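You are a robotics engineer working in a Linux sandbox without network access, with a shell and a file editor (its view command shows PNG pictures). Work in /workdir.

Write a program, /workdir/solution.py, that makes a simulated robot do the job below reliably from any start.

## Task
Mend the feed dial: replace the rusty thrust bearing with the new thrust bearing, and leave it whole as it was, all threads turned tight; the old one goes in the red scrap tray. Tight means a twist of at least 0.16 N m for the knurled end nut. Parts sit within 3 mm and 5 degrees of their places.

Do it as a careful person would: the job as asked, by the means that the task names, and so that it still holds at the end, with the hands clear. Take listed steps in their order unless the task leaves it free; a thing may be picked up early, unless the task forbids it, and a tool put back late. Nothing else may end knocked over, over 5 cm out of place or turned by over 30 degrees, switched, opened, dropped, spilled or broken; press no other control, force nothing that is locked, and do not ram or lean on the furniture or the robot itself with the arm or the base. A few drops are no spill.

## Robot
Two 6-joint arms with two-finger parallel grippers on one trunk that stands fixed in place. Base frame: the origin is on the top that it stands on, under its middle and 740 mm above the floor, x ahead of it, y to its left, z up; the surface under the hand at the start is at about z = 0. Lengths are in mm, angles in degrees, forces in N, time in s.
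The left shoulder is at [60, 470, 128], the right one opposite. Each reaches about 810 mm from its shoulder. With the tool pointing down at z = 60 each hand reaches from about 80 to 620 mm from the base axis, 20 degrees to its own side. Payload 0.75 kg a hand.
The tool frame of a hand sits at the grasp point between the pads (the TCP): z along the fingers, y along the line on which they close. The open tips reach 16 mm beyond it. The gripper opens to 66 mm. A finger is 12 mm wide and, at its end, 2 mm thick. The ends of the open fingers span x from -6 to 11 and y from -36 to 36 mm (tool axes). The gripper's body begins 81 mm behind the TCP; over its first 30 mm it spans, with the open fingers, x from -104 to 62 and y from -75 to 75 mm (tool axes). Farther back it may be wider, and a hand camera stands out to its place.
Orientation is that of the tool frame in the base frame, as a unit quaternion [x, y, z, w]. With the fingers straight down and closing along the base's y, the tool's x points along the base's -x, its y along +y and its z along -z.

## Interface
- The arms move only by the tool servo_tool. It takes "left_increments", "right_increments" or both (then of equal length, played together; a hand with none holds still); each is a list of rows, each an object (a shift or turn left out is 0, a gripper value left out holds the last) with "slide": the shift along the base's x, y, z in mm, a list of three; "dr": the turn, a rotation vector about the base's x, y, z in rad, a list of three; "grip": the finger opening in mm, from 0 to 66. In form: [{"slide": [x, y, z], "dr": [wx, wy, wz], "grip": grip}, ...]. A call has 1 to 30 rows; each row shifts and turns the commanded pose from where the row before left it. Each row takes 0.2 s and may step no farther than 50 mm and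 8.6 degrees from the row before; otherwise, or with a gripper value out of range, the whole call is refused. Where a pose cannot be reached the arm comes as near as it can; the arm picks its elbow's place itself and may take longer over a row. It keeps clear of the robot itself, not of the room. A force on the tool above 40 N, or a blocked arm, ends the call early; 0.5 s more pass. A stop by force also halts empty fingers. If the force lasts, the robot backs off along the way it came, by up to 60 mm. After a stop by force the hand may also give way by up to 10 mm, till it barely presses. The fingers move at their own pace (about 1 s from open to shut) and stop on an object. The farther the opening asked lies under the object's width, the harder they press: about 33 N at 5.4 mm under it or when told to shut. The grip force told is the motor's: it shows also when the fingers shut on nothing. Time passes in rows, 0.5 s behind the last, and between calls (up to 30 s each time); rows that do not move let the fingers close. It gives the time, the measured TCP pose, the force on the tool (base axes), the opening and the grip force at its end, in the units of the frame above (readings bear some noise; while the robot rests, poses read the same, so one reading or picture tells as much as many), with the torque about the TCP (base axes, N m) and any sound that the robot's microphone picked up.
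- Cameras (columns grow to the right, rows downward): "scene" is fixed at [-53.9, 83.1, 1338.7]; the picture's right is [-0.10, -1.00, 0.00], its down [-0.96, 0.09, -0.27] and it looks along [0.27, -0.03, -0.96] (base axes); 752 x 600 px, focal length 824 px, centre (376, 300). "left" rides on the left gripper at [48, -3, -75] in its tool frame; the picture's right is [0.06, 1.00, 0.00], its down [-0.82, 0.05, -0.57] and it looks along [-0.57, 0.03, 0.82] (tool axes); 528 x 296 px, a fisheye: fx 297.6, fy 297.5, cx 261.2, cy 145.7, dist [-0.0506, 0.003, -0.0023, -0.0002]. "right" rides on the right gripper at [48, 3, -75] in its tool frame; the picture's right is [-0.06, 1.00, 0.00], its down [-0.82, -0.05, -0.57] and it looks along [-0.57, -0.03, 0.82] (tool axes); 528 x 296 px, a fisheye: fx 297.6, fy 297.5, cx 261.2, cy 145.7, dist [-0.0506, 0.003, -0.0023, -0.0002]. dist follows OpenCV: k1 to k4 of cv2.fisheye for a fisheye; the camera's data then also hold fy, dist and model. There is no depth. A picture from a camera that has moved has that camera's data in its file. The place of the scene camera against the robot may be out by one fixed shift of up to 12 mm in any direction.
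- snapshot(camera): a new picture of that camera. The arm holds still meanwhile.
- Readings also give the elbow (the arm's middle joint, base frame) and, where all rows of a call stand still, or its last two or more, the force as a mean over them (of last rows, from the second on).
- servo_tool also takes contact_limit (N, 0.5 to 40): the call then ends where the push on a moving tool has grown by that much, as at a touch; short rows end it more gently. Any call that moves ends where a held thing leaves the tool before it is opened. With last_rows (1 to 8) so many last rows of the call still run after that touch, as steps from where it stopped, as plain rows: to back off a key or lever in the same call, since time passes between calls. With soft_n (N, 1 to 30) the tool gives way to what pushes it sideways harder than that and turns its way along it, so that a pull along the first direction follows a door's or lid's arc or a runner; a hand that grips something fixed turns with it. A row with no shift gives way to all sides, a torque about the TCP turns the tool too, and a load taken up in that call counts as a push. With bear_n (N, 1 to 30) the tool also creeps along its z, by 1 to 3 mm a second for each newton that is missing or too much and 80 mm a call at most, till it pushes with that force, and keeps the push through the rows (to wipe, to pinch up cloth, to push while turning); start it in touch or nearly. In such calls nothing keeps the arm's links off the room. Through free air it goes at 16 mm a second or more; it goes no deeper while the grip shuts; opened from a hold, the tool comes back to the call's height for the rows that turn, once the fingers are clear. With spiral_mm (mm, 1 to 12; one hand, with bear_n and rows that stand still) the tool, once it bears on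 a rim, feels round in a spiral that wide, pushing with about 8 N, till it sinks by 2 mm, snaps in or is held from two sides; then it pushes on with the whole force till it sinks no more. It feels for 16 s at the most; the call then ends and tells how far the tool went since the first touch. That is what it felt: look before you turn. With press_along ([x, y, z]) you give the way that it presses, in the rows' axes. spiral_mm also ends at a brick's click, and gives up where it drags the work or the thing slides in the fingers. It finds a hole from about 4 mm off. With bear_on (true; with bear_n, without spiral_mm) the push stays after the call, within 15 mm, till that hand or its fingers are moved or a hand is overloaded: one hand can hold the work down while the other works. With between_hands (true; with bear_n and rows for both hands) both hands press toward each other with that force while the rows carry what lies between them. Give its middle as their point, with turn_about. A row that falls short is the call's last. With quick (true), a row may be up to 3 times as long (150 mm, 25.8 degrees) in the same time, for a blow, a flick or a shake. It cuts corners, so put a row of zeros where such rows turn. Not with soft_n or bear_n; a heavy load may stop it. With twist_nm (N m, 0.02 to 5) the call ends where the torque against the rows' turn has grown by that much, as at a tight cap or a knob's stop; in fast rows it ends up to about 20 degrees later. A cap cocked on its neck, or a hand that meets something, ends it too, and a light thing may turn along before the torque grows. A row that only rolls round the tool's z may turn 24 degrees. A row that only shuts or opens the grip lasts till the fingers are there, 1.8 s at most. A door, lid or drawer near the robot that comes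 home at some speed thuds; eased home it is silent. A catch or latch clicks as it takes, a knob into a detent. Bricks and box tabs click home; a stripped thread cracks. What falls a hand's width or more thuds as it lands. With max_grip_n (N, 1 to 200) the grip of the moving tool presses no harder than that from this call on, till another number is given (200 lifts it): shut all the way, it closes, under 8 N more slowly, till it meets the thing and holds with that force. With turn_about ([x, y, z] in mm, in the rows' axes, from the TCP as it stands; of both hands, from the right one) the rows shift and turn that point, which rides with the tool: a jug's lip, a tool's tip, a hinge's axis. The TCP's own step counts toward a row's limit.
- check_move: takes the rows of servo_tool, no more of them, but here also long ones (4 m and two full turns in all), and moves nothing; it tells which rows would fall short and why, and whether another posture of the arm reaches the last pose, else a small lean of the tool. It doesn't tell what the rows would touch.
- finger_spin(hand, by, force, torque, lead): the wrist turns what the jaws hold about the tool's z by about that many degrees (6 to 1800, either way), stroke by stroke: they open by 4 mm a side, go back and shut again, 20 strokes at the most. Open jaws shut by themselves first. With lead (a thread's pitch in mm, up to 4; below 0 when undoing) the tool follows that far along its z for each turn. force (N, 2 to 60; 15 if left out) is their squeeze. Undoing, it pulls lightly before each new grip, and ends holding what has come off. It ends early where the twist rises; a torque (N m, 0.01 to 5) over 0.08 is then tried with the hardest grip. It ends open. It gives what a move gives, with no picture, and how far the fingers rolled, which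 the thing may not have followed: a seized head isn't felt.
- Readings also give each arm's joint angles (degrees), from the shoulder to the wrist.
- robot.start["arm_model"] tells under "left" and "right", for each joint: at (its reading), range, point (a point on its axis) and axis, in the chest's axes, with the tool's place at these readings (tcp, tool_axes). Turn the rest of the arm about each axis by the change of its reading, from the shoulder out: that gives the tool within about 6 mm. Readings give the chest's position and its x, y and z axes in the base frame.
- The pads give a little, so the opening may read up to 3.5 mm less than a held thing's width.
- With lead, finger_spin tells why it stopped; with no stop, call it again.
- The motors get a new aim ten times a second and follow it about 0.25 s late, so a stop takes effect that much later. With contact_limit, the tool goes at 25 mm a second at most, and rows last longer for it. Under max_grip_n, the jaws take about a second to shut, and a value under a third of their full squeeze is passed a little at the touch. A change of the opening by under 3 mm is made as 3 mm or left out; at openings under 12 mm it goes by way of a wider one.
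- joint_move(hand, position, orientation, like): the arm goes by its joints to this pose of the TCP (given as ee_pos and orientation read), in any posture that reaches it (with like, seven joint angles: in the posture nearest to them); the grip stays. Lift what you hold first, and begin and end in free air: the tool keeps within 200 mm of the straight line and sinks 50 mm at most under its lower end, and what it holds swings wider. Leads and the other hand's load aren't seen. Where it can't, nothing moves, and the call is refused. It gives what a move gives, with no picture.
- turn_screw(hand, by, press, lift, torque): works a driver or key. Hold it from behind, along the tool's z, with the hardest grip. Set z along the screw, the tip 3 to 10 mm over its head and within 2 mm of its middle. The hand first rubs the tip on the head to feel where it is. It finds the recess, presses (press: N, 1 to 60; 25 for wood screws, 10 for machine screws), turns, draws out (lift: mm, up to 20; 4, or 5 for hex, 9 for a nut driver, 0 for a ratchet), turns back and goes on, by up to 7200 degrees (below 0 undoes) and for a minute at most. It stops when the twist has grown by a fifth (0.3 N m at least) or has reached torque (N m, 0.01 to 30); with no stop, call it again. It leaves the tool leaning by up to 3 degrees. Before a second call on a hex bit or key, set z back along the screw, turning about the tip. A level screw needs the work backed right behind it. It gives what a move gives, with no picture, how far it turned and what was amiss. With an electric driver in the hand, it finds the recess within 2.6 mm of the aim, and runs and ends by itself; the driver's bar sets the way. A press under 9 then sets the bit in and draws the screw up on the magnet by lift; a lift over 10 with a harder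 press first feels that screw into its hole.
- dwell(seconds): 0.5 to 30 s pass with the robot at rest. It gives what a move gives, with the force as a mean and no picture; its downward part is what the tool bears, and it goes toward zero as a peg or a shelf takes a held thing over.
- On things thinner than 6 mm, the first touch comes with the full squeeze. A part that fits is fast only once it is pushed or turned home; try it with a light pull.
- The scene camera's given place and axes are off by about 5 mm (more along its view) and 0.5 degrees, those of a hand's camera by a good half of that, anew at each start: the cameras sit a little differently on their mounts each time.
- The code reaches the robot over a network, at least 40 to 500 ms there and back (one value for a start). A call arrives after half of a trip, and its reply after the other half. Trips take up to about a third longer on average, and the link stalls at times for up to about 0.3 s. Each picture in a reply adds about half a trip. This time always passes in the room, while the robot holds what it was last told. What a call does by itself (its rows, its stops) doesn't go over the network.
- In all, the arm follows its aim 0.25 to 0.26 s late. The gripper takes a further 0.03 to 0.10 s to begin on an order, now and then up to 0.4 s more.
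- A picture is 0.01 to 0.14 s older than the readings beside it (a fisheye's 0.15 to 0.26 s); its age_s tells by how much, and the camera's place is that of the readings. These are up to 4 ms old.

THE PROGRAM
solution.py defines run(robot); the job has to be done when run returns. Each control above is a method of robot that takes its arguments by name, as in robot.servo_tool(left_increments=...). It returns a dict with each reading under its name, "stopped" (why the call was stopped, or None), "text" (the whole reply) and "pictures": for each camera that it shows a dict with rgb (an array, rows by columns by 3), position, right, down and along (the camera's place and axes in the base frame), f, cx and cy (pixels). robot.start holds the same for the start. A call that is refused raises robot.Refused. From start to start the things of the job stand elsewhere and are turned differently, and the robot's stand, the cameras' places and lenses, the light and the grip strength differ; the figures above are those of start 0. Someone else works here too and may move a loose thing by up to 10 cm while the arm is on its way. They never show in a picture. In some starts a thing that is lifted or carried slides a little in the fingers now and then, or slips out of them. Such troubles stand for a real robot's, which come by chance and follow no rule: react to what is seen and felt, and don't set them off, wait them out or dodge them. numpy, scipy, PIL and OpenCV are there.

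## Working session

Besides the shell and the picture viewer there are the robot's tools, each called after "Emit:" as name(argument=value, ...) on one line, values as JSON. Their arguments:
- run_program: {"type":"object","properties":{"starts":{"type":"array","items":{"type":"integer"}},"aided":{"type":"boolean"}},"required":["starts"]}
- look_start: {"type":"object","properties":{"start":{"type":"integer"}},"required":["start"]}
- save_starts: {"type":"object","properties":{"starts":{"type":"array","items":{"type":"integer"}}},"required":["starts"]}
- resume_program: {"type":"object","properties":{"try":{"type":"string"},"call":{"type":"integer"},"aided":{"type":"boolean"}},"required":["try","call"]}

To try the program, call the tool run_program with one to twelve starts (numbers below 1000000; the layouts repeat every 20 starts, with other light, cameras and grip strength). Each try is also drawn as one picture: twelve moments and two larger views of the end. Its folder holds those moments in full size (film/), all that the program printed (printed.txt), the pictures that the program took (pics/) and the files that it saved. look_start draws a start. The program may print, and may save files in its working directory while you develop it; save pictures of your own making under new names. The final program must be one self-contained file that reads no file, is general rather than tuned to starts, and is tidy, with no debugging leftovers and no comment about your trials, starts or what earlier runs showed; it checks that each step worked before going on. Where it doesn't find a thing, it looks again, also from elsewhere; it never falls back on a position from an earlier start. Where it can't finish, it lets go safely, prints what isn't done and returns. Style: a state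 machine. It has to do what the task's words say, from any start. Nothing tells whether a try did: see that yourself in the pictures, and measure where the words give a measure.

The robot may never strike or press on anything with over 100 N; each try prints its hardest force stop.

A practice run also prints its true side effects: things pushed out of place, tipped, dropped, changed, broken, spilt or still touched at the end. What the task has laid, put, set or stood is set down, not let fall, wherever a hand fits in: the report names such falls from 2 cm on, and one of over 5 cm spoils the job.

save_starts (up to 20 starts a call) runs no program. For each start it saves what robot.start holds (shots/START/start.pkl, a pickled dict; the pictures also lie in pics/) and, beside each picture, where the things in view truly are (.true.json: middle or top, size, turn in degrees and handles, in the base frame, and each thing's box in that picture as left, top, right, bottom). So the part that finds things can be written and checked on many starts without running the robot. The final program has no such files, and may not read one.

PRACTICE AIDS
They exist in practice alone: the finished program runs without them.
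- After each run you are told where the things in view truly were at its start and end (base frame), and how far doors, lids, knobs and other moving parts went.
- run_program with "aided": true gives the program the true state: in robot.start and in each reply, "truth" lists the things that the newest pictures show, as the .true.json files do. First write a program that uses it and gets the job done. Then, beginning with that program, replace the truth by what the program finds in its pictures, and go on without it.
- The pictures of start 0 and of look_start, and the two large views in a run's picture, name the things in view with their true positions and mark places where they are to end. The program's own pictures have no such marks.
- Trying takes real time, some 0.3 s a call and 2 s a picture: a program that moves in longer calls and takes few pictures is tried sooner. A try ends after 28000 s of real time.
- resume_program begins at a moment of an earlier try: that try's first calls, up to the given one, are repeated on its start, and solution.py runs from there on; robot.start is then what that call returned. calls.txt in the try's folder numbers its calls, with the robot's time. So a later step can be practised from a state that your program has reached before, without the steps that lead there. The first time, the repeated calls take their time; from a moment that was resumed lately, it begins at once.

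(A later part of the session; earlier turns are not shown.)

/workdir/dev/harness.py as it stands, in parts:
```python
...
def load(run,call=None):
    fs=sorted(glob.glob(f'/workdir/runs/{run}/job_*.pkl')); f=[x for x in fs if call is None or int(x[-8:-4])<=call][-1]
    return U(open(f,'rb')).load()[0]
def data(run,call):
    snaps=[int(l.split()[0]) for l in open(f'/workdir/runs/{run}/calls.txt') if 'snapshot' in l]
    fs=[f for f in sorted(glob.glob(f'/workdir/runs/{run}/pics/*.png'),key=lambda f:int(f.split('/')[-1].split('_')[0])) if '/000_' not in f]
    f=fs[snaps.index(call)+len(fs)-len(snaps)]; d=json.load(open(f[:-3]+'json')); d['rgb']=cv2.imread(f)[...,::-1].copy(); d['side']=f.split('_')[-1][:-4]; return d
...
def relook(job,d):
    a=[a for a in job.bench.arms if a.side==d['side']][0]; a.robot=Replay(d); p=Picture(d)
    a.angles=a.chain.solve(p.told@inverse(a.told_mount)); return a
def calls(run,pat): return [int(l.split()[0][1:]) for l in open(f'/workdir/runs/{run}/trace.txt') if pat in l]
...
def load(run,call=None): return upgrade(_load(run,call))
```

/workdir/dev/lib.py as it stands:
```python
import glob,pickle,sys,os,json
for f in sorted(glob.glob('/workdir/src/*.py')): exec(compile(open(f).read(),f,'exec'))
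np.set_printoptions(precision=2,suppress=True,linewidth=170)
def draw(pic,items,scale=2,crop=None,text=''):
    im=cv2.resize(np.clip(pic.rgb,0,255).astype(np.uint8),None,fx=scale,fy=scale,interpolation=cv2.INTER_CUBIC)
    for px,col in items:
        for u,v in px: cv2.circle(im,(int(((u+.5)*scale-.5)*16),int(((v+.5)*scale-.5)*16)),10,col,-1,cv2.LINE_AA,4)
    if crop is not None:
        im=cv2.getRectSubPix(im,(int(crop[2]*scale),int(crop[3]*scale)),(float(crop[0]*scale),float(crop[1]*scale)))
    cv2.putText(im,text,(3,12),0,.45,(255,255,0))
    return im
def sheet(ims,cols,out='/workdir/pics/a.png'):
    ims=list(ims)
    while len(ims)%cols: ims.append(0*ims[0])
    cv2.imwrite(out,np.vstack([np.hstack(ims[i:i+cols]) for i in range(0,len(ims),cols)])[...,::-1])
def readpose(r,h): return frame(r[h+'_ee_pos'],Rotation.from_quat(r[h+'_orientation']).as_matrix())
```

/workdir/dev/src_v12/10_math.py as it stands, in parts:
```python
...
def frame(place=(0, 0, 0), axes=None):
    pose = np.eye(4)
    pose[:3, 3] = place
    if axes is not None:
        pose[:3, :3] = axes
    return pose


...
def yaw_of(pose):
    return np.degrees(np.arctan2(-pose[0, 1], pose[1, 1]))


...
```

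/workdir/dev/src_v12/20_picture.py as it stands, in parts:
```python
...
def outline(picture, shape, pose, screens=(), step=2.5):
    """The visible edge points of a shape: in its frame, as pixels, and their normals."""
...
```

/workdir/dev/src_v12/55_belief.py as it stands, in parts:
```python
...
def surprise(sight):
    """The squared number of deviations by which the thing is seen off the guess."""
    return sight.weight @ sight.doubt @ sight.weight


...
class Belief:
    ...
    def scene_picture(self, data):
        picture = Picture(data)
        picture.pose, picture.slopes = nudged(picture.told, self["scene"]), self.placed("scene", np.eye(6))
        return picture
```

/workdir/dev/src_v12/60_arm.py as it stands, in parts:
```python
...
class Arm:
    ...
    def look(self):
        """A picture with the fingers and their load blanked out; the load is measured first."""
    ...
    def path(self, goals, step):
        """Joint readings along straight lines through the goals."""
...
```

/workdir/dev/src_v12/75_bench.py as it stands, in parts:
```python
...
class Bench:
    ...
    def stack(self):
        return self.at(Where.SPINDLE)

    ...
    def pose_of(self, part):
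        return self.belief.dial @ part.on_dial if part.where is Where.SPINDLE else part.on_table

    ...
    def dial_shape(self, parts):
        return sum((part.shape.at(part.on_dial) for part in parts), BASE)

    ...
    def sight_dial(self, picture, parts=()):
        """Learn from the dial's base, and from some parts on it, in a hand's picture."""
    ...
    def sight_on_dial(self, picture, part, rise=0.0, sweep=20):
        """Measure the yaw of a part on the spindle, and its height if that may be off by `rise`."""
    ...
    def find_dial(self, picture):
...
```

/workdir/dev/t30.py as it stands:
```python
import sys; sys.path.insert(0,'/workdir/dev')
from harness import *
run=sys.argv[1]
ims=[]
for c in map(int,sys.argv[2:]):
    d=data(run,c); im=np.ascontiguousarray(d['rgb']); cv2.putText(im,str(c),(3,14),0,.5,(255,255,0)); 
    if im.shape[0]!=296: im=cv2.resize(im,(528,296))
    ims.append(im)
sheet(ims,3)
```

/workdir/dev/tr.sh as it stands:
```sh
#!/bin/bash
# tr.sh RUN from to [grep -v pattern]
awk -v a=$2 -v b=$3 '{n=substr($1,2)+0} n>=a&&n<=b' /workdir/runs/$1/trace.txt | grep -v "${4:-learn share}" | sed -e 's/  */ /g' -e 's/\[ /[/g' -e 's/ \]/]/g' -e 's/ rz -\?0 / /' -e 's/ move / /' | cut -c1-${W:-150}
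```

```bash
cd /workdir && W=170 dev/tr.sh 057_start350 167 190; echo; W=170 dev/tr.sh 057_start351 503 521; echo;  W=170 dev/tr.sh 057_start351 0 15 xxxx
```

```text
#167 on table crank True pitch 0 [324.53 -220.18 0.] -9.5 ([318.0, -230.0, 27.0], -100.0, 0)
#167 ==== PULL_OFF lock ring t 310.7
#168 r grip approach 1 [0 0 0] -> [323.5 -218.5 67.1] yaw 80 lean 0.2 F [3.4, 3.2, 1.7] tw -0.02 w 53.5 
#169 r travel 10 [4.5 123.7 132.5] rz 9 -> [328.5 -90.3 204.] yaw 91 lean 0.5 F [-8.4, -12.0, -6.6] tw -0.00 w 53.5 
#170 r travel 1 [-6.2 -7.8 13.5] -> [324.5 -94.7 211.5] yaw 91 lean 0.3 F [10.0, 14.8, 5.7] tw 0.04 w 53.5 
#171 on dial lock ring True z 104.0 yaw -0.0 ([320.0, -30.0, 110.0], -90.0, 0)
#172 r travel 4 [-1.2 70.1 -15.5] -> [319.4 -28.1 200.5] yaw 91 lean 0.3 F [-8.3, -16.1, -7.3] tw -0.09 w 53.5 
#173 r travel 2 [3.8 3.9 -33.2] -> [321.8 -22.7 172.3] yaw 90 lean 0.1 F [1.2, 1.4, 3.9] tw -0.00 w 53.5 
#174 r settle 2 [0.9 -0.6 -1.8] -> [323.5 -23.2 168.8] yaw 91 lean 0.2 F [-3.3, -3.8, 1.0] tw 0.08 w 53.5 
#175 r creep 4 [-0.9 -1. -3.5] -> [323.6 -24. 152.3] yaw 91 lean 0.5 F [12.1, 20.3, 4.5] tw 0.05 w 53.5 
#176 r creep 4 [-0.6 0.5 -15.] -> [323.3 -24.8 137.2] yaw 91 lean 0.5 F [11.9, 19.5, 3.9] tw -0.01 w 53.5 
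#177 r creep 4 [-0.4 1.3 -13.7] -> [323.4 -23.6 126.7] yaw 91 lean 0.5 F [10.6, 16.3, 2.6] tw -0.02 w 53.5 
#178 r creep 1 [-1.4 0.6 -14.7] -> [323.1 -23.3 124.9] yaw 91 lean 0.6 F [1.0, 2.7, 4.5] tw -0.02 w 53.5 
#179 r creep 1 [0.9 0.3 1.3] -> [322.8 -22.9 123.6] yaw 90 lean 0.2 F [-5.0, -7.4, 0.0] tw -0.00 w 53.5 
#180 r grip seize 1 [0 0 0] -> [323.1 -23.8 122.3] yaw 91 lean 0.2 F [-6.4, -12.3, 0.8] tw 0.02 w 37.2 
#181 r creep 4 [0. 0. 12.] -> [323.6 -24.2 128.8] yaw 90 lean 0.2 F [-5.4, -10.7, -5.9] tw -0.05 w 37.2 
#182 r creep 4 [-0.1 0.2 12.] -> [323.5 -24.1 141.6] yaw 91 lean 0.3 F [-7.7, -12.7, -6.2] tw 0.01 w 37.2 
#183 r creep 4 [-0. 0.1 12.] -> [323.5 -24.3 151.6] yaw 91 lean 0.4 F [-3.8, -7.6, -5.1] tw 0.02 w 37.2 
#184 r creep 4 [-0.1 0.2 12.] -> [323.2 -24.1 165.4] yaw 91 lean 0.1 F [-6.1, -12.3, -5.9] tw 0.01 w 37.2 
#185 r creep 3 [-0. 0.1 8.8] -> [322.6 -23.5 175.5] yaw 91 lean 0.4 F [-9.2, -15.2, -7.0] tw -0.01 w 37.2 
#185 ==== PARK lock ring t 341.7
#186 r travel 8 [-85.4 -198. 33.4] rz 10 -> [240.2 -217.3 213.7] yaw 100 lean 1.2 F [4.9, 7.8, 3.3] tw -0.00 w 37.2 
#187 r travel 7 [-2.1 -1.3 -141.6] rz 1 -> [237. -221.2 76.2] yaw 100 lean 0.5 F [1.6, 0.1, 3.6] tw 0.09 w 37.0 
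#188 load lock ring in hand [2.64 -0.08 18.49] tilt [-0.04 -0.17] at [237.58 -223.44 57.18] yaw 10.0 true ([232.0, -227.0, 63.0], -76.0, 0)
#189 r set_down 4 [2.4 3.3 -31.8] -> [239.8 -218.9 45.] yaw 100 lean 0.1 F [1.7, 0.5, 4.2] tw 0.07 w 37.0 
#190 r creep 2 [-0.1 0.1 -8.] -> [239.5 -219. 36.3] yaw 100 lean 0.1 F [1.5, 0.8, 3.3] tw 0.09 w 37.0 

#503 load crank in hand [2.72 0.03 20.99] tilt [0.08 -0.21] at [374.4 -87.95 157.95] yaw -0.5 true ([370.0, -85.0, 185.0], -90.0, 1)
#504 r settle 2 [0.3 -1. -4.1] -> [374.3 -85.6 176.3] yaw 89 lean 0.2 F [2.7, 2.3, 3.4] tw 0.04 w 29.5 
#505 r settle 2 [0. -0.2 -1.8] -> [375. -86.7 173.6] yaw 89 lean 0.5 F [2.9, 3.5, 2.7] tw 0.03 w 29.5 
#506 r settle 2 [-1.1 1. 0.3] -> [374.2 -86.7 171.7] yaw 89 lean 0.4 F [1.4, 2.0, 0.4] tw -0.02 w 29.5 
#507 r settle 2 [1.1 1.9 4.5] -> [374.4 -86. 174.7] yaw 89 lean 0.2 F [-9.2, -14.3, -8.5] tw -0.03 w 29.5 
#508 r creep 2 [-1.1 -1.3 -6.6] -> [374. -85.7 172.3] yaw 90 lean 0.2 F [3.4, 4.7, 3.5] tw 0.01 w 29.5 
#509 r creep 2 [0.3 -0.2 -4.] -> [374.1 -85.7 167.4] yaw 89 lean 0.2 F [3.4, 4.7, 2.7] tw -0.00 w 29.5 
#510 r creep 2 [0.2 -0.2 -4.] -> [373.5 -86.2 161.4] yaw 90 lean 0.3 F [4.3, 4.4, 2.1] tw -0.03 w 29.5 
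#511 r creep 1 [0.8 0.3 -3.4] -> [374.5 -85.3 159.5] yaw 90 lean 0.1 F [4.5, 4.7, 2.4] tw -0.00 w 29.5 
#512 r creep 1 [-0.1 -1.6 9.9] -> [374.6 -85.6 157.2] yaw 89 lean 0.3 F [14.4, 18.1, 1.2] tw 0.01 w 29.5 
#513 r creep 2 [-0.1 -0.1 -4.] -> [374.2 -85.4 156.2] yaw 89 lean 0.2 F [11.2, 15.8, 1.6] tw 0.03 w 29.5 
#514 r creep 1 [0. 0. -3.] -> [374. -85.6 152.9] yaw 89 lean 0.2 F [12.8, 17.4, 0.7] tw 0.02 w 29.5 
#515 r creep 2 [0.1 -0. -4.] -> [374.5 -86.2 152.5] yaw 89 lean 0.7 F [8.6, 11.0, 1.7] tw -0.01 w 29.5 
#516 r creep 1 [0. 0. -3.] -> [374.3 -87. 149.7] yaw 89 lean 0.6 F [8.2, 10.5, 1.4] tw 0.01 w 29.5 
#517 r creep 1 [0.7 1.7 -10.6] -> [374.5 -86.9 143.] yaw 89 lean 0.4 F [-9.2, -14.1, -4.8] tw -0.02 w 29.5 
#518 r grip release 1 [0 0 0] -> [374.8 -86.6 143.5] yaw 89 lean 0.4 F [-8.1, -12.4, -4.9] tw -0.03 w 40.3 
#519 r creep 5 [-0. -0.1 20.] -> [373.8 -86.3 160.5] yaw 90 lean 0.6 F [-6.7, -8.9, -6.1] tw -0.03 w 40.3 
#520 r creep 3 [0.5 -0.2 10.5] -> [374.1 -85.4 174.2] yaw 89 lean 0.4 F [-9.1, -12.4, -6.1] tw -0.02 w 40.3 
#521 on dial crank True z 116.0 yaw 2.7 ([370.0, -86.0, 143.0], -87.0, 0)
#521 ==== PICK_UP end nut t 670.5

#0 ==== SURVEY None t 0.0
#1 l travel 13 [-49.5 347.7 1.6] rz -40 -> [225.5 433.3 331.1] yaw -40 lean 1.0 F [4.6, -1.5, 4.2] tw -0.01 w 65.9 
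#2 l travel 1 [9.7 -4.6 -15.1] -> [232.1 430. 315.7] yaw -40 lean 1.1 F [-0.1, 0.2, 4.7] tw 0.08 w 65.9 
#3 r travel 10 [-74.5 -247. 1.1] rz 40 -> [227.7 -431.1 327.5] yaw 40 lean 0.9 F [4.3, 1.7, 5.2] tw 0.02 w 65.9 
#4 r travel 1 [7.5 2.4 -11.5] -> [231.8 -430.9 317.6] yaw 40 lean 0.8 F [0.6, -0.9, 4.9] tw -0.09 w 65.9 
#5 learn share 0.82 n 338 innov [2.7 1.73 -2.22 0.38 -0.3 -0.03]
#6 r travel 12 [106.8 268.2 -105.] rz 20 -> [339.2 -166.8 204.1] yaw 60 lean 0.8 F [-8.0, -8.6, -5.0] tw 0.05 w 65.9 
#7 r travel 1 [-2.7 -0.4 15.2] -> [338.6 -162.6 208.2] yaw 60 lean 0.3 F [0.4, 1.1, -6.4] tw -0.02 w 65.9 
#8 POOR whole 0.48 n 463 [-12.66 17.57 0.14 0.22 1.42 5.06]
#8 loosen right sight_dial
#8 POOR whole 0.47 n 462 [-12.75 17.72 -0.25 0.57 1.93 5.08]
#8 learn share 0.48 n 463 innov [-12.66 17.57 0.14 0.22 1.42 5.06]
#8 POOR crank
#8 on dial crank False z 116.0 yaw -0.0 ([370.0, -86.0, 143.0], -90.0, 0)
#8 learn share 0.71 n 142 innov [-7.18 1.27 0.71 -0.31 -0.37 0.4]
#8 on dial end nut True z 133.8 yaw -0.0 ([370.0, -80.0, 144.0], -90.0, 0)
#9 r travel 10 [-38.7 94.3 -9.8] rz -59 -> [306.1 -76.6 209.8] yaw -4 lean 2.5 F [-7.2, -14.5, -6.4] tw -0.04 w 65.9 
#10 r travel 1 [1.1 -2.9 8.2] -> [307.9 -76.1 209.5] yaw -5 lean 0.2 F [10.2, 15.1, 4.4] tw 0.02 w 65.9 
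#11 loosen right sight_dial
#11 learn share 0.75 n 452 innov [4.36 2.3 4.21 0.74 -2.69 -0.59]
#11 learn share 0.70 n 151 innov [0.01 0.05 -0.55 -0.01 0.03 9.87]
#11 on dial crank True z 116.0 yaw -0.2 ([370.0, -86.0, 143.0], -90.0, 0)
#11 learn share 0.73 n 141 innov [0.69 -0.13 -0.1 -0.01 0.02 -0.]
#11 on dial end nut True z 134.3 yaw -0.0 ([370.0, -80.0, 144.0], -90.0, 0)
#12 r travel 20 [115.5 -52.3 -8.7] rz 134 -> [421.9 -137.7 207.8] yaw 130 lean 4.2 F [-9.7, -9.5, -4.0] tw 0.02 w 65.9 
#13 r travel 1 [-1.9 -1.9 11.6] -> [423.8 -138.8 210.] yaw 130 lean 0.1 F [15.8, 15.9, 7.3] tw -0.01 w 65.9 
#14 loosen right sight_dial
#14 learn share 0.62 n 426 innov [-1.31 -2.12 -0.26 0.12 -0.68 0.13]
#14 learn share 0.75 n 151 innov [-0.45 -0.34 -0.74 -0.22 -0.04 0.04]
#14 on dial crank True z 116.0 yaw -0.1 ([370.0, -86.0, 143.0], -90.0, 0)
#14 learn share 0.89 n 142 innov [-0.93 0.75 -1.17 -0.02 0.03 0.01]
#14 on dial end nut True z 134.5 yaw -0.0 ([370.0, -80.0, 144.0], -90.0, 0)
#14 calibrated right dial [375.27 -87.54 0.] ([370.0, -80.0, 144.0], -90.0, 0)
#14 ==== SEARCH None t 34.1
#15 r travel 14 [-184.9 -305.2 114.1] rz -90 -> [227.4 -430.1 336.1] yaw 40 lean 2.3 F [5.6, 1.0, 5.7] tw -0.07 w 65.9 
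```

```bash
cd /workdir && cat > dev/t74.py <<'E'
import sys; sys.path.insert(0,'/workdir/dev')
from harness import *
run,ref=sys.argv[1:3]
snaps=[int(l.split()[0]) for l in open(f'/workdir/runs/{run}/calls.txt') if 'snapshot' in l]
print(snaps)
for c in [s for s in snaps if s<170 or s>520]:
    d=data(run,c)
    if d['side']!='right': continue
    job=load(ref,14); b=job.bench
    a=relook(job,d); a.load=None; a.width=66
    p=a.look(); ok=b.sight_dial(p); p=a.look()
    b.crank.on_dial=frame(116*EZ)
    r=b.sight_on_dial(p,b.crank,0,sweep=180)
    print(c,ok,r,'%.1f'%yaw_of(b.crank.on_dial))
E
python dev/t74.py 056_start351 057_start351
```

```text
[5, 8, 11, 14, 17, 20, 23, 27, 43, 46, 49, 53, 63, 77, 88, 100, 110, 121, 135, 145, 157, 164, 168, 183, 190, 194, 215, 223, 227, 230, 233, 237, 256, 264, 268, 295, 303, 308, 311, 314, 318, 323, 330, 335, 344, 350, 360, 363, 368, 371, 375, 403, 407, 411, 415, 422, 425, 432, 457, 460, 463, 466, 470, 473, 476, 481, 484, 489, 511, 515, 519, 522, 527, 530, 535, 556, 560, 563, 566, 571, 574, 578, 590, 594, 607, 614, 622, 630, 639, 647, 656, 668, 678, 692, 695, 698]
8 True True 0.0
11 True True -0.0
14 True True -0.5
20 True False -0.0
23 True False -0.0
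27 True True -0.0
43 True True -0.1
46 True True 0.2
49 True True -0.3
53 True True -0.2
63 True True -2.0
77 True True -1.6
88 True True -1.7
100 False True -1.9
110 False True -2.5
121 True True -1.3
135 True True -2.4
145 True True -2.3
157 True False -0.0
164 True False -0.0
168 True True -0.3
522 False False -0.0
527 False False -0.0
530 False False -0.0
535 True False -0.0
556 True True -6.7
560 True False -0.0
563 True False -0.0
566 False False -0.0
571 True True -5.5
574 True True 148.4
578 True True -46.4
590 True True -7.0
594 True True -7.3
607 True True -5.2
614 True True -4.3
622 True True -3.6
630 True True -5.5
639 True True -5.6
647 True True -5.7
656 True True -6.1
668 True True -5.8
678 True True -6.0
692 True True -7.2
695 True True -7.3
698 True True -7.5
```

```bash
cd /workdir && cat src/55_belief.py src/30_shapes.py
```

```text
class Sight(namedtuple("Sight", "pose apparent share count picture slopes doubt weight information")):
    """A thing made out: where it likely is, where it appears from the uncorrected camera, and how well it fits."""


def merit(sight, chance=0.3):
    """How many edge points agree with the picture, beyond the share that may do so by chance."""
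    return (sight.share - chance) * sight.count


def surprise(sight):
    """The squared number of deviations by which the thing is seen off the guess."""
    return sight.weight @ sight.doubt @ sight.weight


def convincing(sight):
    """Whether enough of the outline is seen; the longer it is, the less of it agrees by chance."""
    return sight.count > 20 and sight.share > min(0.5, 0.28 + 1.7 / np.sqrt(sight.count))


class Belief:
    """One Kalman filter for where the hands, the scene camera and the dial truly are.

    An arm's state: six joint offsets, the give of each joint under weight, a shift of
    its foot, and a small twist of the fingers against the wrist.
    """

    SPANS = {"left": slice(0, 21), "right": slice(21, 42), "scene": slice(42, 48), "dial": slice(48, 51)}

    def __init__(self):
        arm = np.r_[np.radians([1, 1.2, 1.5, 3, 3, 3, 0, 0.15, 0.2, 0.5, 0.5, 0]), 5, 5, 4,
                    0.5, 0.4, 0.5, np.radians([0.25, 0.25, 0.25])]
        drift = np.r_[np.radians([0.02, 0.02, 0.02, 0.05, 0.05, 0.05]), np.zeros(6), 0.2, 0.2, 0.2, np.zeros(6)]
        self.state = np.zeros(51)
        self.doubt = np.diag(np.r_[arm, arm, 8, 8, 10, np.radians([0.5, 0.5, 0.5]), 20, 20, np.radians(10)] ** 2)
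        self.first_doubt = self.doubt.copy()
        self.drift = np.diag(np.r_[drift, drift, np.zeros(9)] ** 2)

    def __getitem__(self, name):
        return self.state[self.SPANS[name]]

    def placed(self, name, slopes):
        """Slopes against one span of the state, as slopes against all of it."""
        full = np.zeros((6, len(self.state)))
        full[:, self.SPANS[name]] = slopes
        return full

    @property
    def dial(self):
        x, y, yaw = self["dial"]
        return upright((x, y, 0), np.degrees(yaw))

    def sight(self, picture, shape, guess, own, screens=(), on_dial=False):
        """Fit a shape near a guess; `own` is the doubt of the thing's pose itself."""
        carried = lever(guess[:3, 3] - picture.pose[:3, 3])
        slopes = -carried @ picture.slopes + on_dial * self.placed("dial", np.eye(6)[:, [0, 1, 5]])
        depth = np.r_[guess[:3, 3] - picture.pose[:3, 3], 0, 0, 0] * 0.3 / shape.extent  # from blurred edges
        noise = carried @ spread(0.3, 0.12) @ carried.T + np.outer(depth, depth)
        doubt = slopes @ self.doubt @ slopes.T + own + noise
        fit = seek_shape(picture, shape, guess, doubt, screens)
        weight = np.linalg.solve(doubt, gap(fit.pose, guess))
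        return Sight(nudged(guess, own @ weight), fit.pose, fit.share, fit.count,
                     picture, slopes, doubt, weight, fit.information)

    def learn(self, sight):
        """Take in what a sight tells, and correct its picture's pose."""
        cross = self.doubt @ sight.slopes.T
        change = cross @ sight.weight
        noise = np.linalg.inv(0.5 * sight.information + 1e-6 * np.eye(6))
        self.state = self.state + change
        self.doubt = self.doubt - cross @ np.linalg.solve(sight.doubt + noise, cross.T) + self.drift
        sight.picture.pose = nudged(sight.picture.pose, sight.picture.slopes @ change)

    def loosen(self, side):
        """Be less sure of an arm."""
        span = self.SPANS[side]
        self.doubt = self.doubt.copy()
        self.doubt[span, span] += 0.08 * self.first_doubt[span, span]

    def scene_picture(self, data):
        picture = Picture(data)
        picture.pose, picture.slopes = nudged(picture.told, self["scene"]), self.placed("scene", np.eye(6))
        return picture


# ---------------------------------------------------------------------------
# Shapes: the gripper's fingers, the dial and its parts
# ---------------------------------------------------------------------------
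CORNERS = np.array([(1, 1), (1, -1), (-1, -1), (-1, 1)])
HEXAGON = circle(6)[:, :2]


def finger_edges(width):
    """The three straight edges that each finger shows its camera, in the tool frame."""
    edges = np.array([[(6.8, 0.0, 15.9), (-0.8, 0.0, 15.9)],
                      [(-2.4, 0.15, 14.1), (-13.2, 3.1, -16.4)],
                      [(8.45, 3.25, 13.8), (11.9, 10.05, -2.9)]]) + (0, width / 2, 0)
    return Shape(lines=[(*edge, np.zeros(3)) for edge in (*edges, *(edges * (1, -1, 1)))])


def finger_hulls(width):
    hull = np.array([(8, 0, 16), (-1.8, 0, 16), (8, 2.4, 16), (-14.5, 3.4, -20), (12.4, 11, -5),
                     (-25.5, 5, -55), (17.5, 25, -30), (20.5, 70, -50), (-25.5, 70, -62)]) + (0, width / 2, 0)
    return hull, hull * (1, -1, 1)


def hand_underside(width):
    """Points all over the side of the hand that faces the work, in the tool frame."""
    body = square_grid(104, 8).reshape(-1, 2)
    body = body[(body[:, 0] <= 64) & (abs(body[:, 1]) <= 76)]
    camera = (48, 0, -58) + np.vstack([20 * circle(12), 10 * circle(6)])
    finger = np.vstack([np.linspace((x, width / 2 + 2, 16), (3 * x, width / 4 + 58, -55), 12) for x in (-7, 0, 8)])
    return np.vstack([np.c_[body, np.full(len(body), -81)], camera, finger, finger * (1, -1, 1)])


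def polygon(corners, height, facing=0):
    """A level, convex outline; its sides show from without (1), within (-1) or anywhere (0)."""
    corners = np.c_[corners, np.full(len(corners), height)]
    lines = []
    for start, end in zip(corners, np.roll(corners, 1, axis=0)):
        outward = np.cross(end - start, EZ)
        lines.append((start, end, facing * outward * np.sign(outward @ (start - corners.mean(0)))))
    return lines


def disc(radius, height, bevel=0.0):
    return Shape(rings=[(0, 0, 0, radius), (0, 0, height, radius - bevel), (0, 0, height, 6.25), (0, 0, 0, 6.25)],
                 walls=[(0, 0, radius, 1, height - 1)], solids=[(0, 0, radius - 0.4, 0, height - 0.3)])


def bolt(place):
    return polygon(place + 7.5 * HEXAGON, 18.2, -1) + polygon(place + 6.7 * HEXAGON, 12, 1)


BASE = Shape(
    lines=(polygon(CORNERS * (44.2, 60), 12.3, -1) + polygon(CORNERS * (43.9, 58.3), 10.8, 1)
           + polygon(CORNERS * (44.6, 58.9), 0, 1) + [line for at in CORNERS * (32, 47) for line in bolt(at)]),
    walls=[(0, 0, 22.6, 22, 54), (0, 0, 29.7, 63, 69), (0, 0, 5.5, 72, 131), (0, 0, 3.8, 136, 146)],
    rings=[(0, 0, 70, 29.8), (0, 0, 148, 3.1)],
    solids=[(0, 0, 21.5, 12, 62), (0, 0, 29.3, 62, 70), (0, 0, 5.2, 70, 133), (0, 0, 3.4, 133, 147.7)])
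BEARING = disc(17.0, 12, 0.3)
DRUM = disc(27.85, 22)
RING = disc(18.6, 12)
CRANK = Shape(
    rings=[(0, 0, 18.9, 14.5), (0, 0, 18.9, 6.25), (0, 0, 0, 14.9), (0, 0, 0, 6.25),
           (0, 35, 18.4, 8), (0, -50, 54, 4)],
    walls=[(0, 0, 14.8, 1, 18), (0, 35, 11.9, 7, 14), (0, -50, 6.8, 5, 12),
           (0, -50, 4.4, 18, 24), (0, -50, 5.2, 24, 31), (0, -50, 6.1, 31, 38), (0, -50, 7, 38, 48)],
    solids=[(0, 0, 14.3, 0, 18.6), (0, 35, 11.7, 4, 15), (0, 35, 8.5, 15, 18.2), (0, -50, 6.5, 3, 14),
            (0, -50, 4.1, 14, 24), (0, -50, 4.9, 24, 38), (0, -50, 6.7, 38, 52)]
    + [(0, y, 4.5, 4, 14) for y in range(-42, 25, 5)])
NUT = Shape(rings=[(0, 0, 18, 13.4), (0, 0, 18, 4.45), (0, 0, 5, 13.6), (0, 0, 0, 9), (0, 0, 0, 4.45)],
            walls=[(0, 0, 13.7, 6, 17)], solids=[(0, 0, 8.8, 0, 5), (0, 0, 13.2, 5, 17.7)])
PLATE_SIDES, PLATE_TOP = np.array([89.0, 120.0]), 12.0
TRAY_SIDES = np.array([130.0, 100.0])
TRAY_FLOOR, TRAY_RIM = 4.0, 25.0
TRAY = Shape(lines=polygon(CORNERS * (TRAY_SIDES / 2 - 0.5), TRAY_RIM - 0.5))
```

```bash
cd /workdir && cat src/20_picture.py; cat dev/sum.py
```

```text
# ---------------------------------------------------------------------------
# Pictures, and fitting the outline of a known shape to their edges
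# ---------------------------------------------------------------------------
class Picture:
    """One camera picture. `pose` is the best knowledge of where the camera was."""

    def __init__(self, data):
        self.rgb = data["rgb"].astype(np.float32)
        self.size = np.array(self.rgb.shape[1::-1])
        self.focal = np.array([data["f"], data.get("fy", data["f"])])
        self.centre = np.array([data["cx"], data["cy"]])
        self.dist = data["dist"] if data.get("model") == "fisheye" else None
        axes = np.array([data["right"], data["down"], data["along"]]).T
        self.told = frame(data["position"], Rotation.from_matrix(axes).as_matrix())
        self.pose = self.told
        self.side = self.slopes = None
        self.hidden = np.zeros(self.rgb.shape[:2], np.uint8)
        self.smooth = cv2.GaussianBlur(self.rgb, (0, 0), 0.7)

    def _bend(self, angle):
        return angle * np.polyval([*self.dist[::-1], 1], angle ** 2)

    def lens(self, points):
        """Pixels of points given in the camera's frame."""
        side, depth = points[..., :2], points[..., 2:]
        if self.dist is None:
            return self.centre + self.focal * side / np.maximum(depth, 1.0)
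        angle = np.arctan2(norm(side, axis=-1, keepdims=True), depth)
        return self.centre + self.focal * unit(side) * self._bend(np.minimum(angle, 1.45))

    def project(self, points):
        return self.lens(carry(inverse(self.pose), points))

    def rays(self, pixels):
        """Directions of pixels in the base frame."""
        side = (np.asarray(pixels, float) - self.centre) / self.focal
        bent = norm(side, axis=-1, keepdims=True)
        angle = np.arctan(bent) if self.dist is None else bent
        for _ in range(0 if self.dist is None else 8):
            angle = angle + bent - self._bend(angle)
        rays = np.concatenate([unit(side) * np.sin(angle), np.cos(angle)], -1)
        return rays @ self.pose[:3, :3].T

    def shows(self, pixels, margin=2):
        inside = np.all((pixels >= margin) & (pixels <= self.size - 1 - margin), axis=-1)
        cells = np.clip(np.rint(pixels), 0, self.size - 1).astype(int)
        return inside & (self.hidden[cells[..., 1], cells[..., 0]] == 0)

    def sees_past(self, screens, points, margin):
        """Which points are behind none of some things, each given as (shape, pose)."""
        seen = np.ones(len(points), bool)
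        for shape, pose in screens:
            seen &= ~shape.hides(carry(inverse(pose), points), carry(inverse(pose), self.pose[:3, 3]), margin)
        return seen

    def sample(self, pixels, image=None):
        image = self.smooth if image is None else image
        flat = np.asarray(pixels, np.float32).reshape(-1, 2)
        count = len(flat)
        grid = np.resize(flat, (count // 1024 + 1, 1024, 2))
        values = cv2.remap(image, grid, None, cv2.INTER_LINEAR, borderMode=cv2.BORDER_REPLICATE)
        return values.reshape(-1, *image.shape[2:])[:count].reshape(pixels.shape[:-1] + image.shape[2:])

    def hide(self, corners):
        """Blank out a convex body, with a small margin."""
        points = np.linspace(*np.broadcast_arrays(corners[:, None], corners[None]), 6)
        hull = cv2.convexHull(np.rint(self.project(points.reshape(-1, 3))).astype(np.int32))
        cv2.fillConvexPoly(self.hidden, hull, 1)
        cv2.polylines(self.hidden, [hull], True, 1, 4)

    def top_view(self, places, height):
        """The picture as it lies on a level plane, and where it shows that plane."""
        pixels = self.project(np.dstack([places, np.full(places.shape[:2], height)]))
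        return self.sample(pixels), self.shows(pixels)


def grain(image, shown, blur):
    """Direction of the edges as a doubled angle, of length near 1 on clear ones."""
    along_u = cv2.Sobel(image, cv2.CV_32F, 1, 0, scale=1 / 8)
    along_v = cv2.Sobel(image, cv2.CV_32F, 0, 1, scale=1 / 8)
    uu, vv, uv = ((a * b).sum(2) for a, b in ((along_u, along_u), (along_v, along_v), (along_u, along_v)))
    field = np.dstack([uu - vv, 2 * uv]) / (uu + vv + 30.0)[..., None]
    return cv2.GaussianBlur(field * shown[..., None], (0, 0), blur)


def doubled(normals):
    return np.c_[normals[:, 0] ** 2 - normals[:, 1] ** 2, 2 * normals[:, 0] * normals[:, 1]]


class Shape:
    """Edges and solids of a rigid thing in its own frame.

    rings (x, y, z, radius) are level circles; walls (x, y, radius, foot, top) are
    upright cylinders that show an outline; lines (from, to, facing) are straight
    edges, seen only from the side they face, or from all sides if that is zero;
    solids (x, y, radius, foot, top) are cylinders that hide what lies behind them.
    """

    def __init__(self, rings=(), walls=(), lines=(), solids=()):
        self.rings, self.walls, self.lines, self.solids = map(list, (rings, walls, lines, solids))

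    def __add__(self, other):
        return Shape(self.rings + other.rings, self.walls + other.walls,
                     self.lines + other.lines, self.solids + other.solids)

    def at(self, pose):
        """The same shape, carried to an upright pose."""
        def moved(cylinders):
            return [(*carry(pose, (x, y, 0))[:2], radius, foot + pose[2, 3], top + pose[2, 3])
                    for x, y, radius, foot, top in cylinders]
        return Shape([(*carry(pose, ring[:3]), ring[3]) for ring in self.rings], moved(self.walls),
                     [(*carry(pose, line[:2]), pose[:3, :3] @ line[2]) for line in self.lines],
                     moved(self.solids))

    def edges(self, eye, pitch):
        """Points along all edges as seen from eye, with their directions."""
        points, tangents = [np.zeros((0, 3))], [np.zeros((0, 3))]
        lines = [(start, end) for start, end, facing in self.lines if np.dot(eye - start, facing) >= 0]
        for x, y, z, radius in self.rings:
            outward = circle(max(12, int(2 * np.pi * radius / pitch)))
            points.append((x, y, z) + radius * outward)
            tangents.append(np.cross(EZ, outward))
        for x, y, radius, foot, top in self.walls:
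            distance = np.hypot(eye[0] - x, eye[1] - y)
            for side in (-1, 1) if distance > 1.15 * radius else ():
                angle = np.arctan2(eye[1] - y, eye[0] - x) + side * np.arccos(radius / distance)
                rim = (x + radius * np.cos(angle), y + radius * np.sin(angle))
                lines.append(((*rim, foot), (*rim, top)))
        for start, end in np.reshape(lines, (-1, 2, 3)):
            count = max(2, int(norm(end - start) / pitch))
            points.append(start + np.outer((np.arange(count) + 0.5) / count, end - start))
            tangents.append(np.tile(unit(end - start), (count, 1)))
        return np.vstack(points), np.vstack(tangents)

    @property
    def extent(self):
        return norm(self.edges(EZ * 1e4, 10)[0][:, :2], axis=1).max()

    def hides(self, points, eye, margin=-0.3):
        hidden = np.zeros(len(points), bool)
        ray = eye - points
        rise = np.where(abs(ray[:, 2]) < 1e-6, 1e-6, ray[:, 2])
        for x, y, radius, foot, top in self.solids:
            ends = (np.array([[foot - margin], [top + margin]]) - points[:, 2]) / rise
            first, last = np.maximum(ends.min(0), 0), np.minimum(ends.max(0), 1)
            offset = points[:, :2] - (x, y)
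            nearest = -(offset * ray[:, :2]).sum(1) / np.maximum((ray[:, :2] ** 2).sum(1), 1e-9)
            passing = offset + np.clip(nearest, first, last)[:, None] * ray[:, :2]
            hidden |= (first < last) & (norm(passing, axis=1) < radius + margin)
        return hidden


def outline(picture, shape, pose, screens=(), step=2.5):
    """The visible edge points of a shape: in its frame, as pixels, and their normals."""
    eye = carry(inverse(pose), picture.pose[:3, 3])
    points, tangents = shape.edges(eye, step * max(norm(eye) - 40, 80) / picture.focal[0])
    seen = ~shape.hides(points, eye) & picture.sees_past(screens, carry(pose, points), 1.0)
    pixels = picture.project(carry(pose, points))
    along = unit(picture.project(carry(pose, points + 0.1 * tangents)) - pixels)
    seen &= picture.shows(pixels)
    return points[seen], pixels[seen], (along[:, ::-1] * (1, -1))[seen]


def nearest_edges(picture, pixels, normals, reach):
    """For each pixel, the offset of the best edge along its normal, and its contrast."""
    steps = np.arange(-reach - 1.0, reach + 1.01, 0.5)
    across = pixels[:, None] + steps[:, None] * normals[:, None]
    along = (normals[:, ::-1] * (1, -1))[:, None]
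    profile = sum(picture.sample(across + k * along) for k in (-1, 0, 1)) / 3
    slope = norm(profile[:, 2:] - profile[:, :-2], axis=2)
    before, here, after = slope[:, :-2], slope[:, 1:-1], slope[:, 2:]
    merit = np.sqrt(here) * np.exp(-0.5 * (steps[2:-2] / (0.75 * reach)) ** 2)
    merit *= (here >= before) & (here > after)
    rows, best = np.arange(len(pixels)), merit.argmax(1)
    before, here, after = before[rows, best], here[rows, best], after[rows, best]
    fraction = 0.5 * (before - after) / np.minimum(before - 2 * here + after, -1e-6)
    return steps[2:-2][best] + 0.5 * np.clip(fraction, -1, 1), here * (merit[rows, best] > 0)


Fit = namedtuple("Fit", "pose information share count")


def fit_shape(picture, shape, guess, doubt, screens=(), reaches=(5, 3.5, 2.5, 1.5, 1.5), start=None):
    """Move a shape from a guess of covariance `doubt` onto the picture's edges."""
    pose = guess if start is None else start
    prior = np.linalg.inv(doubt)
    probes = np.diag([0.01] * 3 + [1e-4] * 3)
    for reach in reaches:
        points, pixels, normals = outline(picture, shape, pose, screens)
        if len(points) < 8:
            return Fit(guess, np.zeros((6, 6)), 0.0, 0)
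        offsets, contrast = nearest_edges(picture, pixels, normals, reach)
        targets = pixels + offsets[:, None] * normals
        trust = contrast ** 2 / (contrast ** 2 + 25.0) * (contrast > 2.5)
        slopes = np.stack([((picture.project(carry(nudged(pose, probe), points)) - pixels)
                            * normals).sum(1) / probe.sum() for probe in probes], 1)
        for scale in (0.6 * reach, 0.4 * reach, 0.3 * reach):
            misses = ((targets - picture.project(carry(pose, points))) * normals).sum(1)
            weights = trust / (1 + (misses / scale) ** 2) ** 2 / max(scale, 1.0) ** 2
            information = slopes.T @ (weights[:, None] * slopes)
            pull = slopes.T @ (weights * misses) + prior @ gap(guess, pose)
            pose = nudged(pose, np.linalg.solve(information + prior, pull))
    return Fit(pose, information, float(np.mean(trust * (abs(misses) < 0.9))), len(points))


def match_map(field, pixels, normals, shifts):
    """How well an outline agrees with the picture's grain under each of some shifts."""
    cells = np.rint(pixels + shifts[:, None]).astype(int)
    inside = np.all((cells >= 0) & (cells < field.shape[1::-1]), axis=2)
    cells[~inside] = 0
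    return ((field[cells[..., 1], cells[..., 0]] * doubled(normals)).sum(2) * inside).mean(1)


def square_grid(half, step):
    ticks = np.arange(-(half // step), half // step + 1) * step
    return np.stack(np.meshgrid(ticks, ticks), -1)


def best_apart(scores, places, count, spacing):
    """Indices of the highest scores whose places lie at least `spacing` from each other."""
    scores, chosen = np.array(scores, float), []
    while len(chosen) < count and np.isfinite(scores).any():
        chosen.append(int(scores.argmax()))
        scores[norm(places - places[chosen[-1]], axis=1) < spacing] = -np.inf
    return chosen


def seek_shape(picture, shape, guess, doubt, screens=(), tries=4):
    """Like fit_shape, but first looks for the outline all over the range of the doubt."""
    points, pixels, normals = outline(picture, shape, guess, screens)
    if len(points) < 8:
        return Fit(guess, np.zeros((6, 6)), 0.0, 0)
    middle, eye = carry(guess, points.mean(0)), picture.pose[:3, 3]
    arm = lever(middle - guess[:3, 3])[:3]
    sway = np.sqrt(np.linalg.eigvalsh(arm @ doubt @ arm.T)[-1]) * picture.focal[0] / norm(middle - eye)
    shifts = square_grid(np.clip(2.5 * sway, 4, 60), 2).reshape(-1, 2)
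    scores = match_map(grain(picture.smooth, picture.hidden == 0, 2), pixels, normals, shifts)
    fits = []
    for index in best_apart(scores, shifts, tries, 4):
        here, there = picture.rays(picture.project(middle) + np.outer((0, 1), shifts[index]))
        pull = doubt @ arm.T
        gain = pull @ np.linalg.inv(arm @ pull + 1e4 * np.outer(here, here) + 1e-3 * np.eye(3))
        start = nudged(guess, gain @ ((there - here) * norm(middle - eye)))
        fits.append(fit_shape(picture, shape, guess, doubt, screens, (4, 3, 2, 1.5, 1.5), start))
        if sway > 8:
            fits.append(fit_shape(picture, shape, guess, doubt, screens, (8, 6, 4, 3, 2, 1.5, 1.5), start))
    return max(fits, key=lambda fit: fit.share)


def likely_poses(picture, shape, middle, half, yaws, count=5):
    """Upright poses on a square of the table at which the level edges of a shape agree best with the picture."""
    cell, zenith = 1.5, EZ * 1e4
    places = middle[:2] + square_grid(half, cell)
    points, tangents = shape.edges(zenith, cell)
    seen = (abs(tangents[:, 2]) < 0.7) & ~shape.hides(points, zenith)
    points, normals = points[seen], np.cross(tangents[seen], EZ)
    span = int(norm(points[:, :2], axis=1).max() / cell) + 1
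    scores = np.zeros((len(yaws), *places.shape[:2]), np.float32)
    levels = np.rint(points[:, 2] / 4)
    for level in (levels == each for each in np.unique(levels)):
        field = cv2.split(grain(*picture.top_view(places, points[level, 2].mean()), 0.8))
        for score, yaw in zip(scores, yaws):
            turn = upright((0, 0, 0), yaw)
            cells = np.rint(carry(turn, points[level]) / cell).astype(int) + span
            for layer, weights in zip(field, doubled(carry(turn, normals[level])).T):
                kernel = np.zeros((2 * span + 1, 2 * span + 1), np.float32)
                np.add.at(kernel, (cells[:, 1], cells[:, 0]), weights)
                score += cv2.filter2D(layer, -1, kernel, borderType=cv2.BORDER_CONSTANT)
    places, best_yaws = places.reshape(-1, 2), scores.argmax(0).ravel()
    return [upright((*places[index], 0), yaws[best_yaws[index]])
            for index in best_apart(scores.max(0).ravel(), places, count, 12)]


def tint(colours):
    """Red and blue against green, whatever the brightness."""
    logs = np.log(colours + 12)
    return logs[..., ::2] - logs[..., 1:2]


def is_red(colours):
    return (tint(colours)[..., 0] > 0.35) & (tint(colours)[..., 1] > -0.22)


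def is_yellow(colours):
    return tint(colours)[..., 1] < -0.33


def colours_round(picture, pose, radius, height=0.0):
    """The colours that a picture shows on a circle about a pose."""
    pixels = picture.project(carry(pose, radius * circle(32) + height * EZ))
    return picture.sample(pixels)[picture.shows(pixels)]
import sys,glob,re
for f in sorted(glob.glob(f'/workdir/runs/{sys.argv[1]}_start*/trace.txt')):
    L=open(f).read().split('\n'); print('##',f.split('/')[-2],'poor',sum('POOR' in l for l in L), ' '.join(l.split()[0]+':'+l.split()[2][:4]+'.'+l.split()[3][:3] for l in L if '====' in l) if len(sys.argv)>2 else '')
    for i,l in enumerate(L):
        if '!!!!' in l or 'note' in l and 'torque grew' not in l: print('  ',l[:170])
    print('   tw',[re.search(r'tw (\S+)',L[i+1]).group(1) for i,l in enumerate(L) if 'torque grew' in l])
```

Emit:
save_starts(starts=[345,346,347,348,349,350,351,352,353,354,355,356,328,329,330,331,332,333,334,335])

```text
shots/345: start.pkl, pics/000_scene.true.json, pics/000_right.true.json, pics/000_left.true.json
shots/346: start.pkl, pics/000_scene.true.json, pics/000_right.true.json, pics/000_left.true.json
shots/347: start.pkl, pics/000_scene.true.json, pics/000_right.true.json, pics/000_left.true.json
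shots/348: start.pkl, pics/000_scene.true.json, pics/000_right.true.json, pics/000_left.true.json
shots/349: start.pkl, pics/000_scene.true.json, pics/000_right.true.json, pics/000_left.true.json
shots/350: start.pkl, pics/000_scene.true.json, pics/000_right.true.json, pics/000_left.true.json
shots/351: start.pkl, pics/000_scene.true.json, pics/000_right.true.json, pics/000_left.true.json
shots/352: start.pkl, pics/000_scene.true.json, pics/000_right.true.json, pics/000_left.true.json
shots/353: start.pkl, pics/000_scene.true.json, pics/000_right.true.json, pics/000_left.true.json
shots/354: start.pkl, pics/000_scene.true.json, pics/000_right.true.json, pics/000_left.true.json
shots/355: start.pkl, pics/000_scene.true.json, pics/000_right.true.json, pics/000_left.true.json
shots/356: start.pkl, pics/000_scene.true.json, pics/000_right.true.json, pics/000_left.true.json
shots/328: start.pkl, pics/000_scene.true.json, pics/000_right.true.json, pics/000_left.true.json
shots/329: start.pkl, pics/000_scene.true.json, pics/000_right.true.json, pics/000_left.true.json
shots/330: start.pkl, pics/000_scene.true.json, pics/000_right.true.json, pics/000_left.true.json
shots/331: start.pkl, pics/000_scene.true.json, pics/000_right.true.json, pics/000_left.true.json
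shots/332: start.pkl, pics/000_scene.true.json, pics/000_right.true.json, pics/000_left.true.json
shots/333: start.pkl, pics/000_scene.true.json, pics/000_right.true.json, pics/000_left.true.json
shots/334: start.pkl, pics/000_scene.true.json, pics/000_right.true.json, pics/000_left.true.json
shots/335: start.pkl, pics/000_scene.true.json, pics/000_right.true.json, pics/000_left.true.json
```

```bash
cd /workdir && ls runs | tr '\n' ' ' | fold -w 4000 | tail -3; ls runs/056_start351/pics | head; python dev/t30.py 056_start351 8 11 14 43 46 49
```

```text
002_start4 003_start0 004_start2 004_start4 004_start5 005_start2 005_start4 006_start0 006_start18 007_start4 008_start4 009_start4 010_start4 011_start0 011_start1 011_start10 011_start13 011_start15 011_start17 011_start3 011_start5 011_start8 011_start9 012_start1 013_start1 013_start4 014_start4 015_start0 015_start10 015_start15 015_start17 015_start18 015_start9 016_start15 017_start17 018_start29 018_start35 019_start17 019_start29 019_start35 020_start115 020_start29 021_start106 021_start107 021_start110 021_start111 021_start112 021_start114 021_start116 021_start119 022_start106 022_start107 022_start116 022_start120 022_start121 022_start122 022_start123 022_start124 022_start125 022_start128 024_start106 025_start106 026_start106 027_start106 028_start106 029_start107 030_start107 031_start107 032_start107 033_start114 033_start124 033_start126 033_start129 033_start130 033_start133 033_start135 033_start136 033_start137 033_start138 034_start300 034_start301 034_start302 034_start303 034_start304 034_start305 034_start306 034_start307 034_start308 034_start309 035_start306 035_start309 036_start306 037_start309 038_start310 038_start311 038_start312 038_start313 038_start316 038_start318 039_start314 039_start315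 039_start317 039_start319 039_start320 039_start321 039_start322 039_start323 039_start324 039_start325 039_start326 039_start327 040_start107 040_start124 040_start129 040_start300 040_start301 040_start303 040_start306 040_start308 040_start313 040_start317 040_start320 040_start325 041_start306 042_start302 042_start304 042_start305 042_start307 042_start310 042_start311 042_start315 042_start319 043_start304 044_start302 045_start311 046_start302 047_start307 048_start307 049_start307 050_start300 050_start301 050_start303 050_start308 050_start309 050_start312 050_start314 050_start316 050_start318 050_start322 051_start328 051_start329 051_start330 051_start331 051_start332 051_start333 051_start334 051_start335 051_start336 051_start337 051_start338 051_start339 052_start329 052_start330 052_start335 052_start336 052_start339 053_start330 053_start335 053_start336 053_start340 053_start341 053_start342 053_start343 053_start344 054_start300 054_start301 054_start303 054_start305 054_start306 054_start307 054_start311 054_start313 055_start306 056_start345 056_start346 056_start347 056_start348 056_start349 056_start350 056_start351 056_start352 056_start353 056_start354 056_start355 056_start356 057_start350 057_start351 000_left.json
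000_left.png
000_right.json
000_right.png
000_scene.json
000_scene.png
006_scene.json
006_scene.png
010_right.json
010_right.png
```

```bash
cd /workdir && cat > dev/t75.py <<'E'
"""replay the survey of a run offline"""
import sys; sys.path.insert(0,'/workdir/dev')
from harness import *
import harness
class Fake:
    class Refused(Exception): pass
def survey(run,show=False,verbose=True):
    n=run.split('start')[1]
    r=Fake(); r.start=pickle.load(open(f'/workdir/shots/{n}/start.pkl','rb'))
    snaps=[int(l.split()[0]) for l in open(f'/workdir/runs/{run}/calls.txt') if 'snapshot' in l]
    job=Job(r); b=job.bench
    d=data(run,snaps[0]); assert d['side']=='scene'
    assert b.find_dial(b.belief.scene_picture(d))
    ims=[]; out=[]
    last=[None]
    learn=b.belief.learn
    def L(s): last[0]=s; learn(s)
    b.belief.learn=L
    for c in snaps[1:4]:
        d=data(run,c); a=relook(job,d); p=a.look(); last[0]=None
        parts=[q for q in b.stack[:-1] if q.round]
        ok=b.sight_dial(p,parts); s=last[0]
        txt='%s %.2f sur %.0f'%(ok,s.share if s else 0,surprise(s) if s else 0); last[0]=None
        items=[(outline(p,b.dial_shape(parts),b.belief.dial)[1],(0,255,0))]
        k=b.sight_on_dial(p,b.crank,0,sweep=180)
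        txt+=' crank %s %.2f %.1f'%(k,last[0].share if last[0] else 0,yaw_of(b.crank.on_dial))
        items.append((outline(p,CRANK,b.pose_of(b.crank))[1],(255,0,255)))
        b.sight_on_dial(p,b.nut,2,sweep=180)
        out.append(txt); ims.append(draw(p,items,2,text=txt))
    print(run,'mount %.2f'%a.mount_share,' | '.join(out),flush=True)
    if show: sheet(ims,2)
if __name__=='__main__':
    for run in sys.argv[1:]: survey(run,len(sys.argv)==2)
E
python dev/t75.py 056_start351; python dev/t75.py 057_start351 $(cd runs; ls -d 056_start3* 051_start32[89] 051_start33[0-5])
```

```text
056_start351 mount 0.98 True 0.46 sur 5 crank False 0.00 -0.0 | True 0.50 sur 9 crank True 0.56 -7.2 | True 0.38 sur 15 crank False 0.00 -7.2
057_start351 mount 0.98 True 0.48 sur 4 crank False 0.00 -0.0 | True 0.74 sur 35 crank True 0.69 -0.1 | True 0.63 sur 7 crank True 0.70 -0.3
051_start328 mount 0.99 True 0.70 sur 3 crank True 0.81 0.3 | True 0.73 sur 3 crank True 0.69 0.3 | True 0.63 sur 1 crank True 0.81 -0.0
051_start329 mount 0.99 True 0.73 sur 3 crank True 0.80 0.5 | True 0.80 sur 6 crank True 0.77 0.1 | True 0.65 sur 10 crank True 0.77 0.5
051_start330 mount 0.99 True 0.67 sur 3 crank True 0.75 0.3 | True 0.77 sur 7 crank True 0.77 0.1 | True 0.70 sur 8 crank True 0.72 -0.5
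051_start331 mount 0.96 True 0.66 sur 4 crank True 0.77 0.3 | True 0.76 sur 2 crank True 0.73 0.2 | True 0.68 sur 1 crank True 0.77 -0.1
051_start332 mount 0.99 True 0.70 sur 1 crank True 0.78 0.3 | True 0.77 sur 1 crank True 0.75 0.1 | True 0.66 sur 1 crank True 0.81 -0.1
051_start333 mount 0.99 True 0.73 sur 3 crank True 0.78 0.1 | True 0.77 sur 2 crank True 0.73 -0.2 | True 0.68 sur 1 crank True 0.78 0.2
051_start334 mount 0.99 True 0.72 sur 2 crank True 0.74 -0.0 | True 0.79 sur 1 crank True 0.81 0.3 | True 0.64 sur 2 crank True 0.76 0.1
051_start335 mount 0.99 True 0.66 sur 1 crank True 0.79 -0.1 | True 0.63 sur 1 crank True 0.82 -0.3 | True 0.70 sur 2 crank True 0.73 0.5
056_start345 mount 0.98 True 0.76 sur 3 crank True 0.70 0.2 | True 0.77 sur 2 crank True 0.72 0.4 | True 0.68 sur 4 crank True 0.74 -0.1
056_start346 mount 0.99 True 0.65 sur 4 crank True 0.76 0.2 | True 0.78 sur 1 crank True 0.74 0.3 | True 0.72 sur 2 crank True 0.76 0.1
056_start347 mount 0.99 True 0.68 sur 3 crank True 0.73 0.6 | True 0.78 sur 6 crank True 0.80 0.1 | True 0.65 sur 5 crank True 0.81 0.2
056_start348 mount 1.00 True 0.75 sur 1 crank True 0.82 0.3 | True 0.82 sur 2 crank True 0.74 0.3 | True 0.66 sur 1 crank True 0.82 0.1
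056_start349 mount 0.96 True 0.68 sur 5 crank True 0.77 0.7 | True 0.74 sur 4 crank True 0.69 0.1 | True 0.65 sur 5 crank True 0.75 0.0
056_start350 mount 0.96 True 0.62 sur 2 crank True 0.77 0.1 | True 0.77 sur 1 crank True 0.77 0.1 | True 0.69 sur 1 crank True 0.78 -0.0
056_start351 mount 0.98 True 0.46 sur 5 crank False 0.00 -0.0 | True 0.50 sur 9 crank True 0.56 -7.2 | True 0.38 sur 15 crank False 0.00 -7.2
056_start352 mount 0.99 True 0.65 sur 2 crank True 0.73 0.3 | True 0.75 sur 2 crank True 0.74 0.1 | True 0.63 sur 1 crank True 0.75 0.1
056_start353 mount 0.99 True 0.59 sur 5 crank True 0.77 0.2 | True 0.68 sur 2 crank True 0.71 -0.1 | True 0.63 sur 3 crank True 0.76 0.2
056_start354 mount 0.99 True 0.66 sur 2 crank True 0.73 -0.0 | True 0.75 sur 3 crank True 0.75 0.1 | True 0.63 sur 2 crank True 0.74 0.1
056_start355 mount 0.99 True 0.68 sur 1 crank True 0.77 -0.0 | True 0.72 sur 1 crank True 0.83 -0.1 | True 0.72 sur 2 crank True 0.73 0.1
056_start356 mount 0.98 True 0.71 sur 2 crank True 0.76 0.5 | True 0.76 sur 3 crank True 0.73 0.0 | True 0.67 sur 21 crank True 0.83 0.6
```

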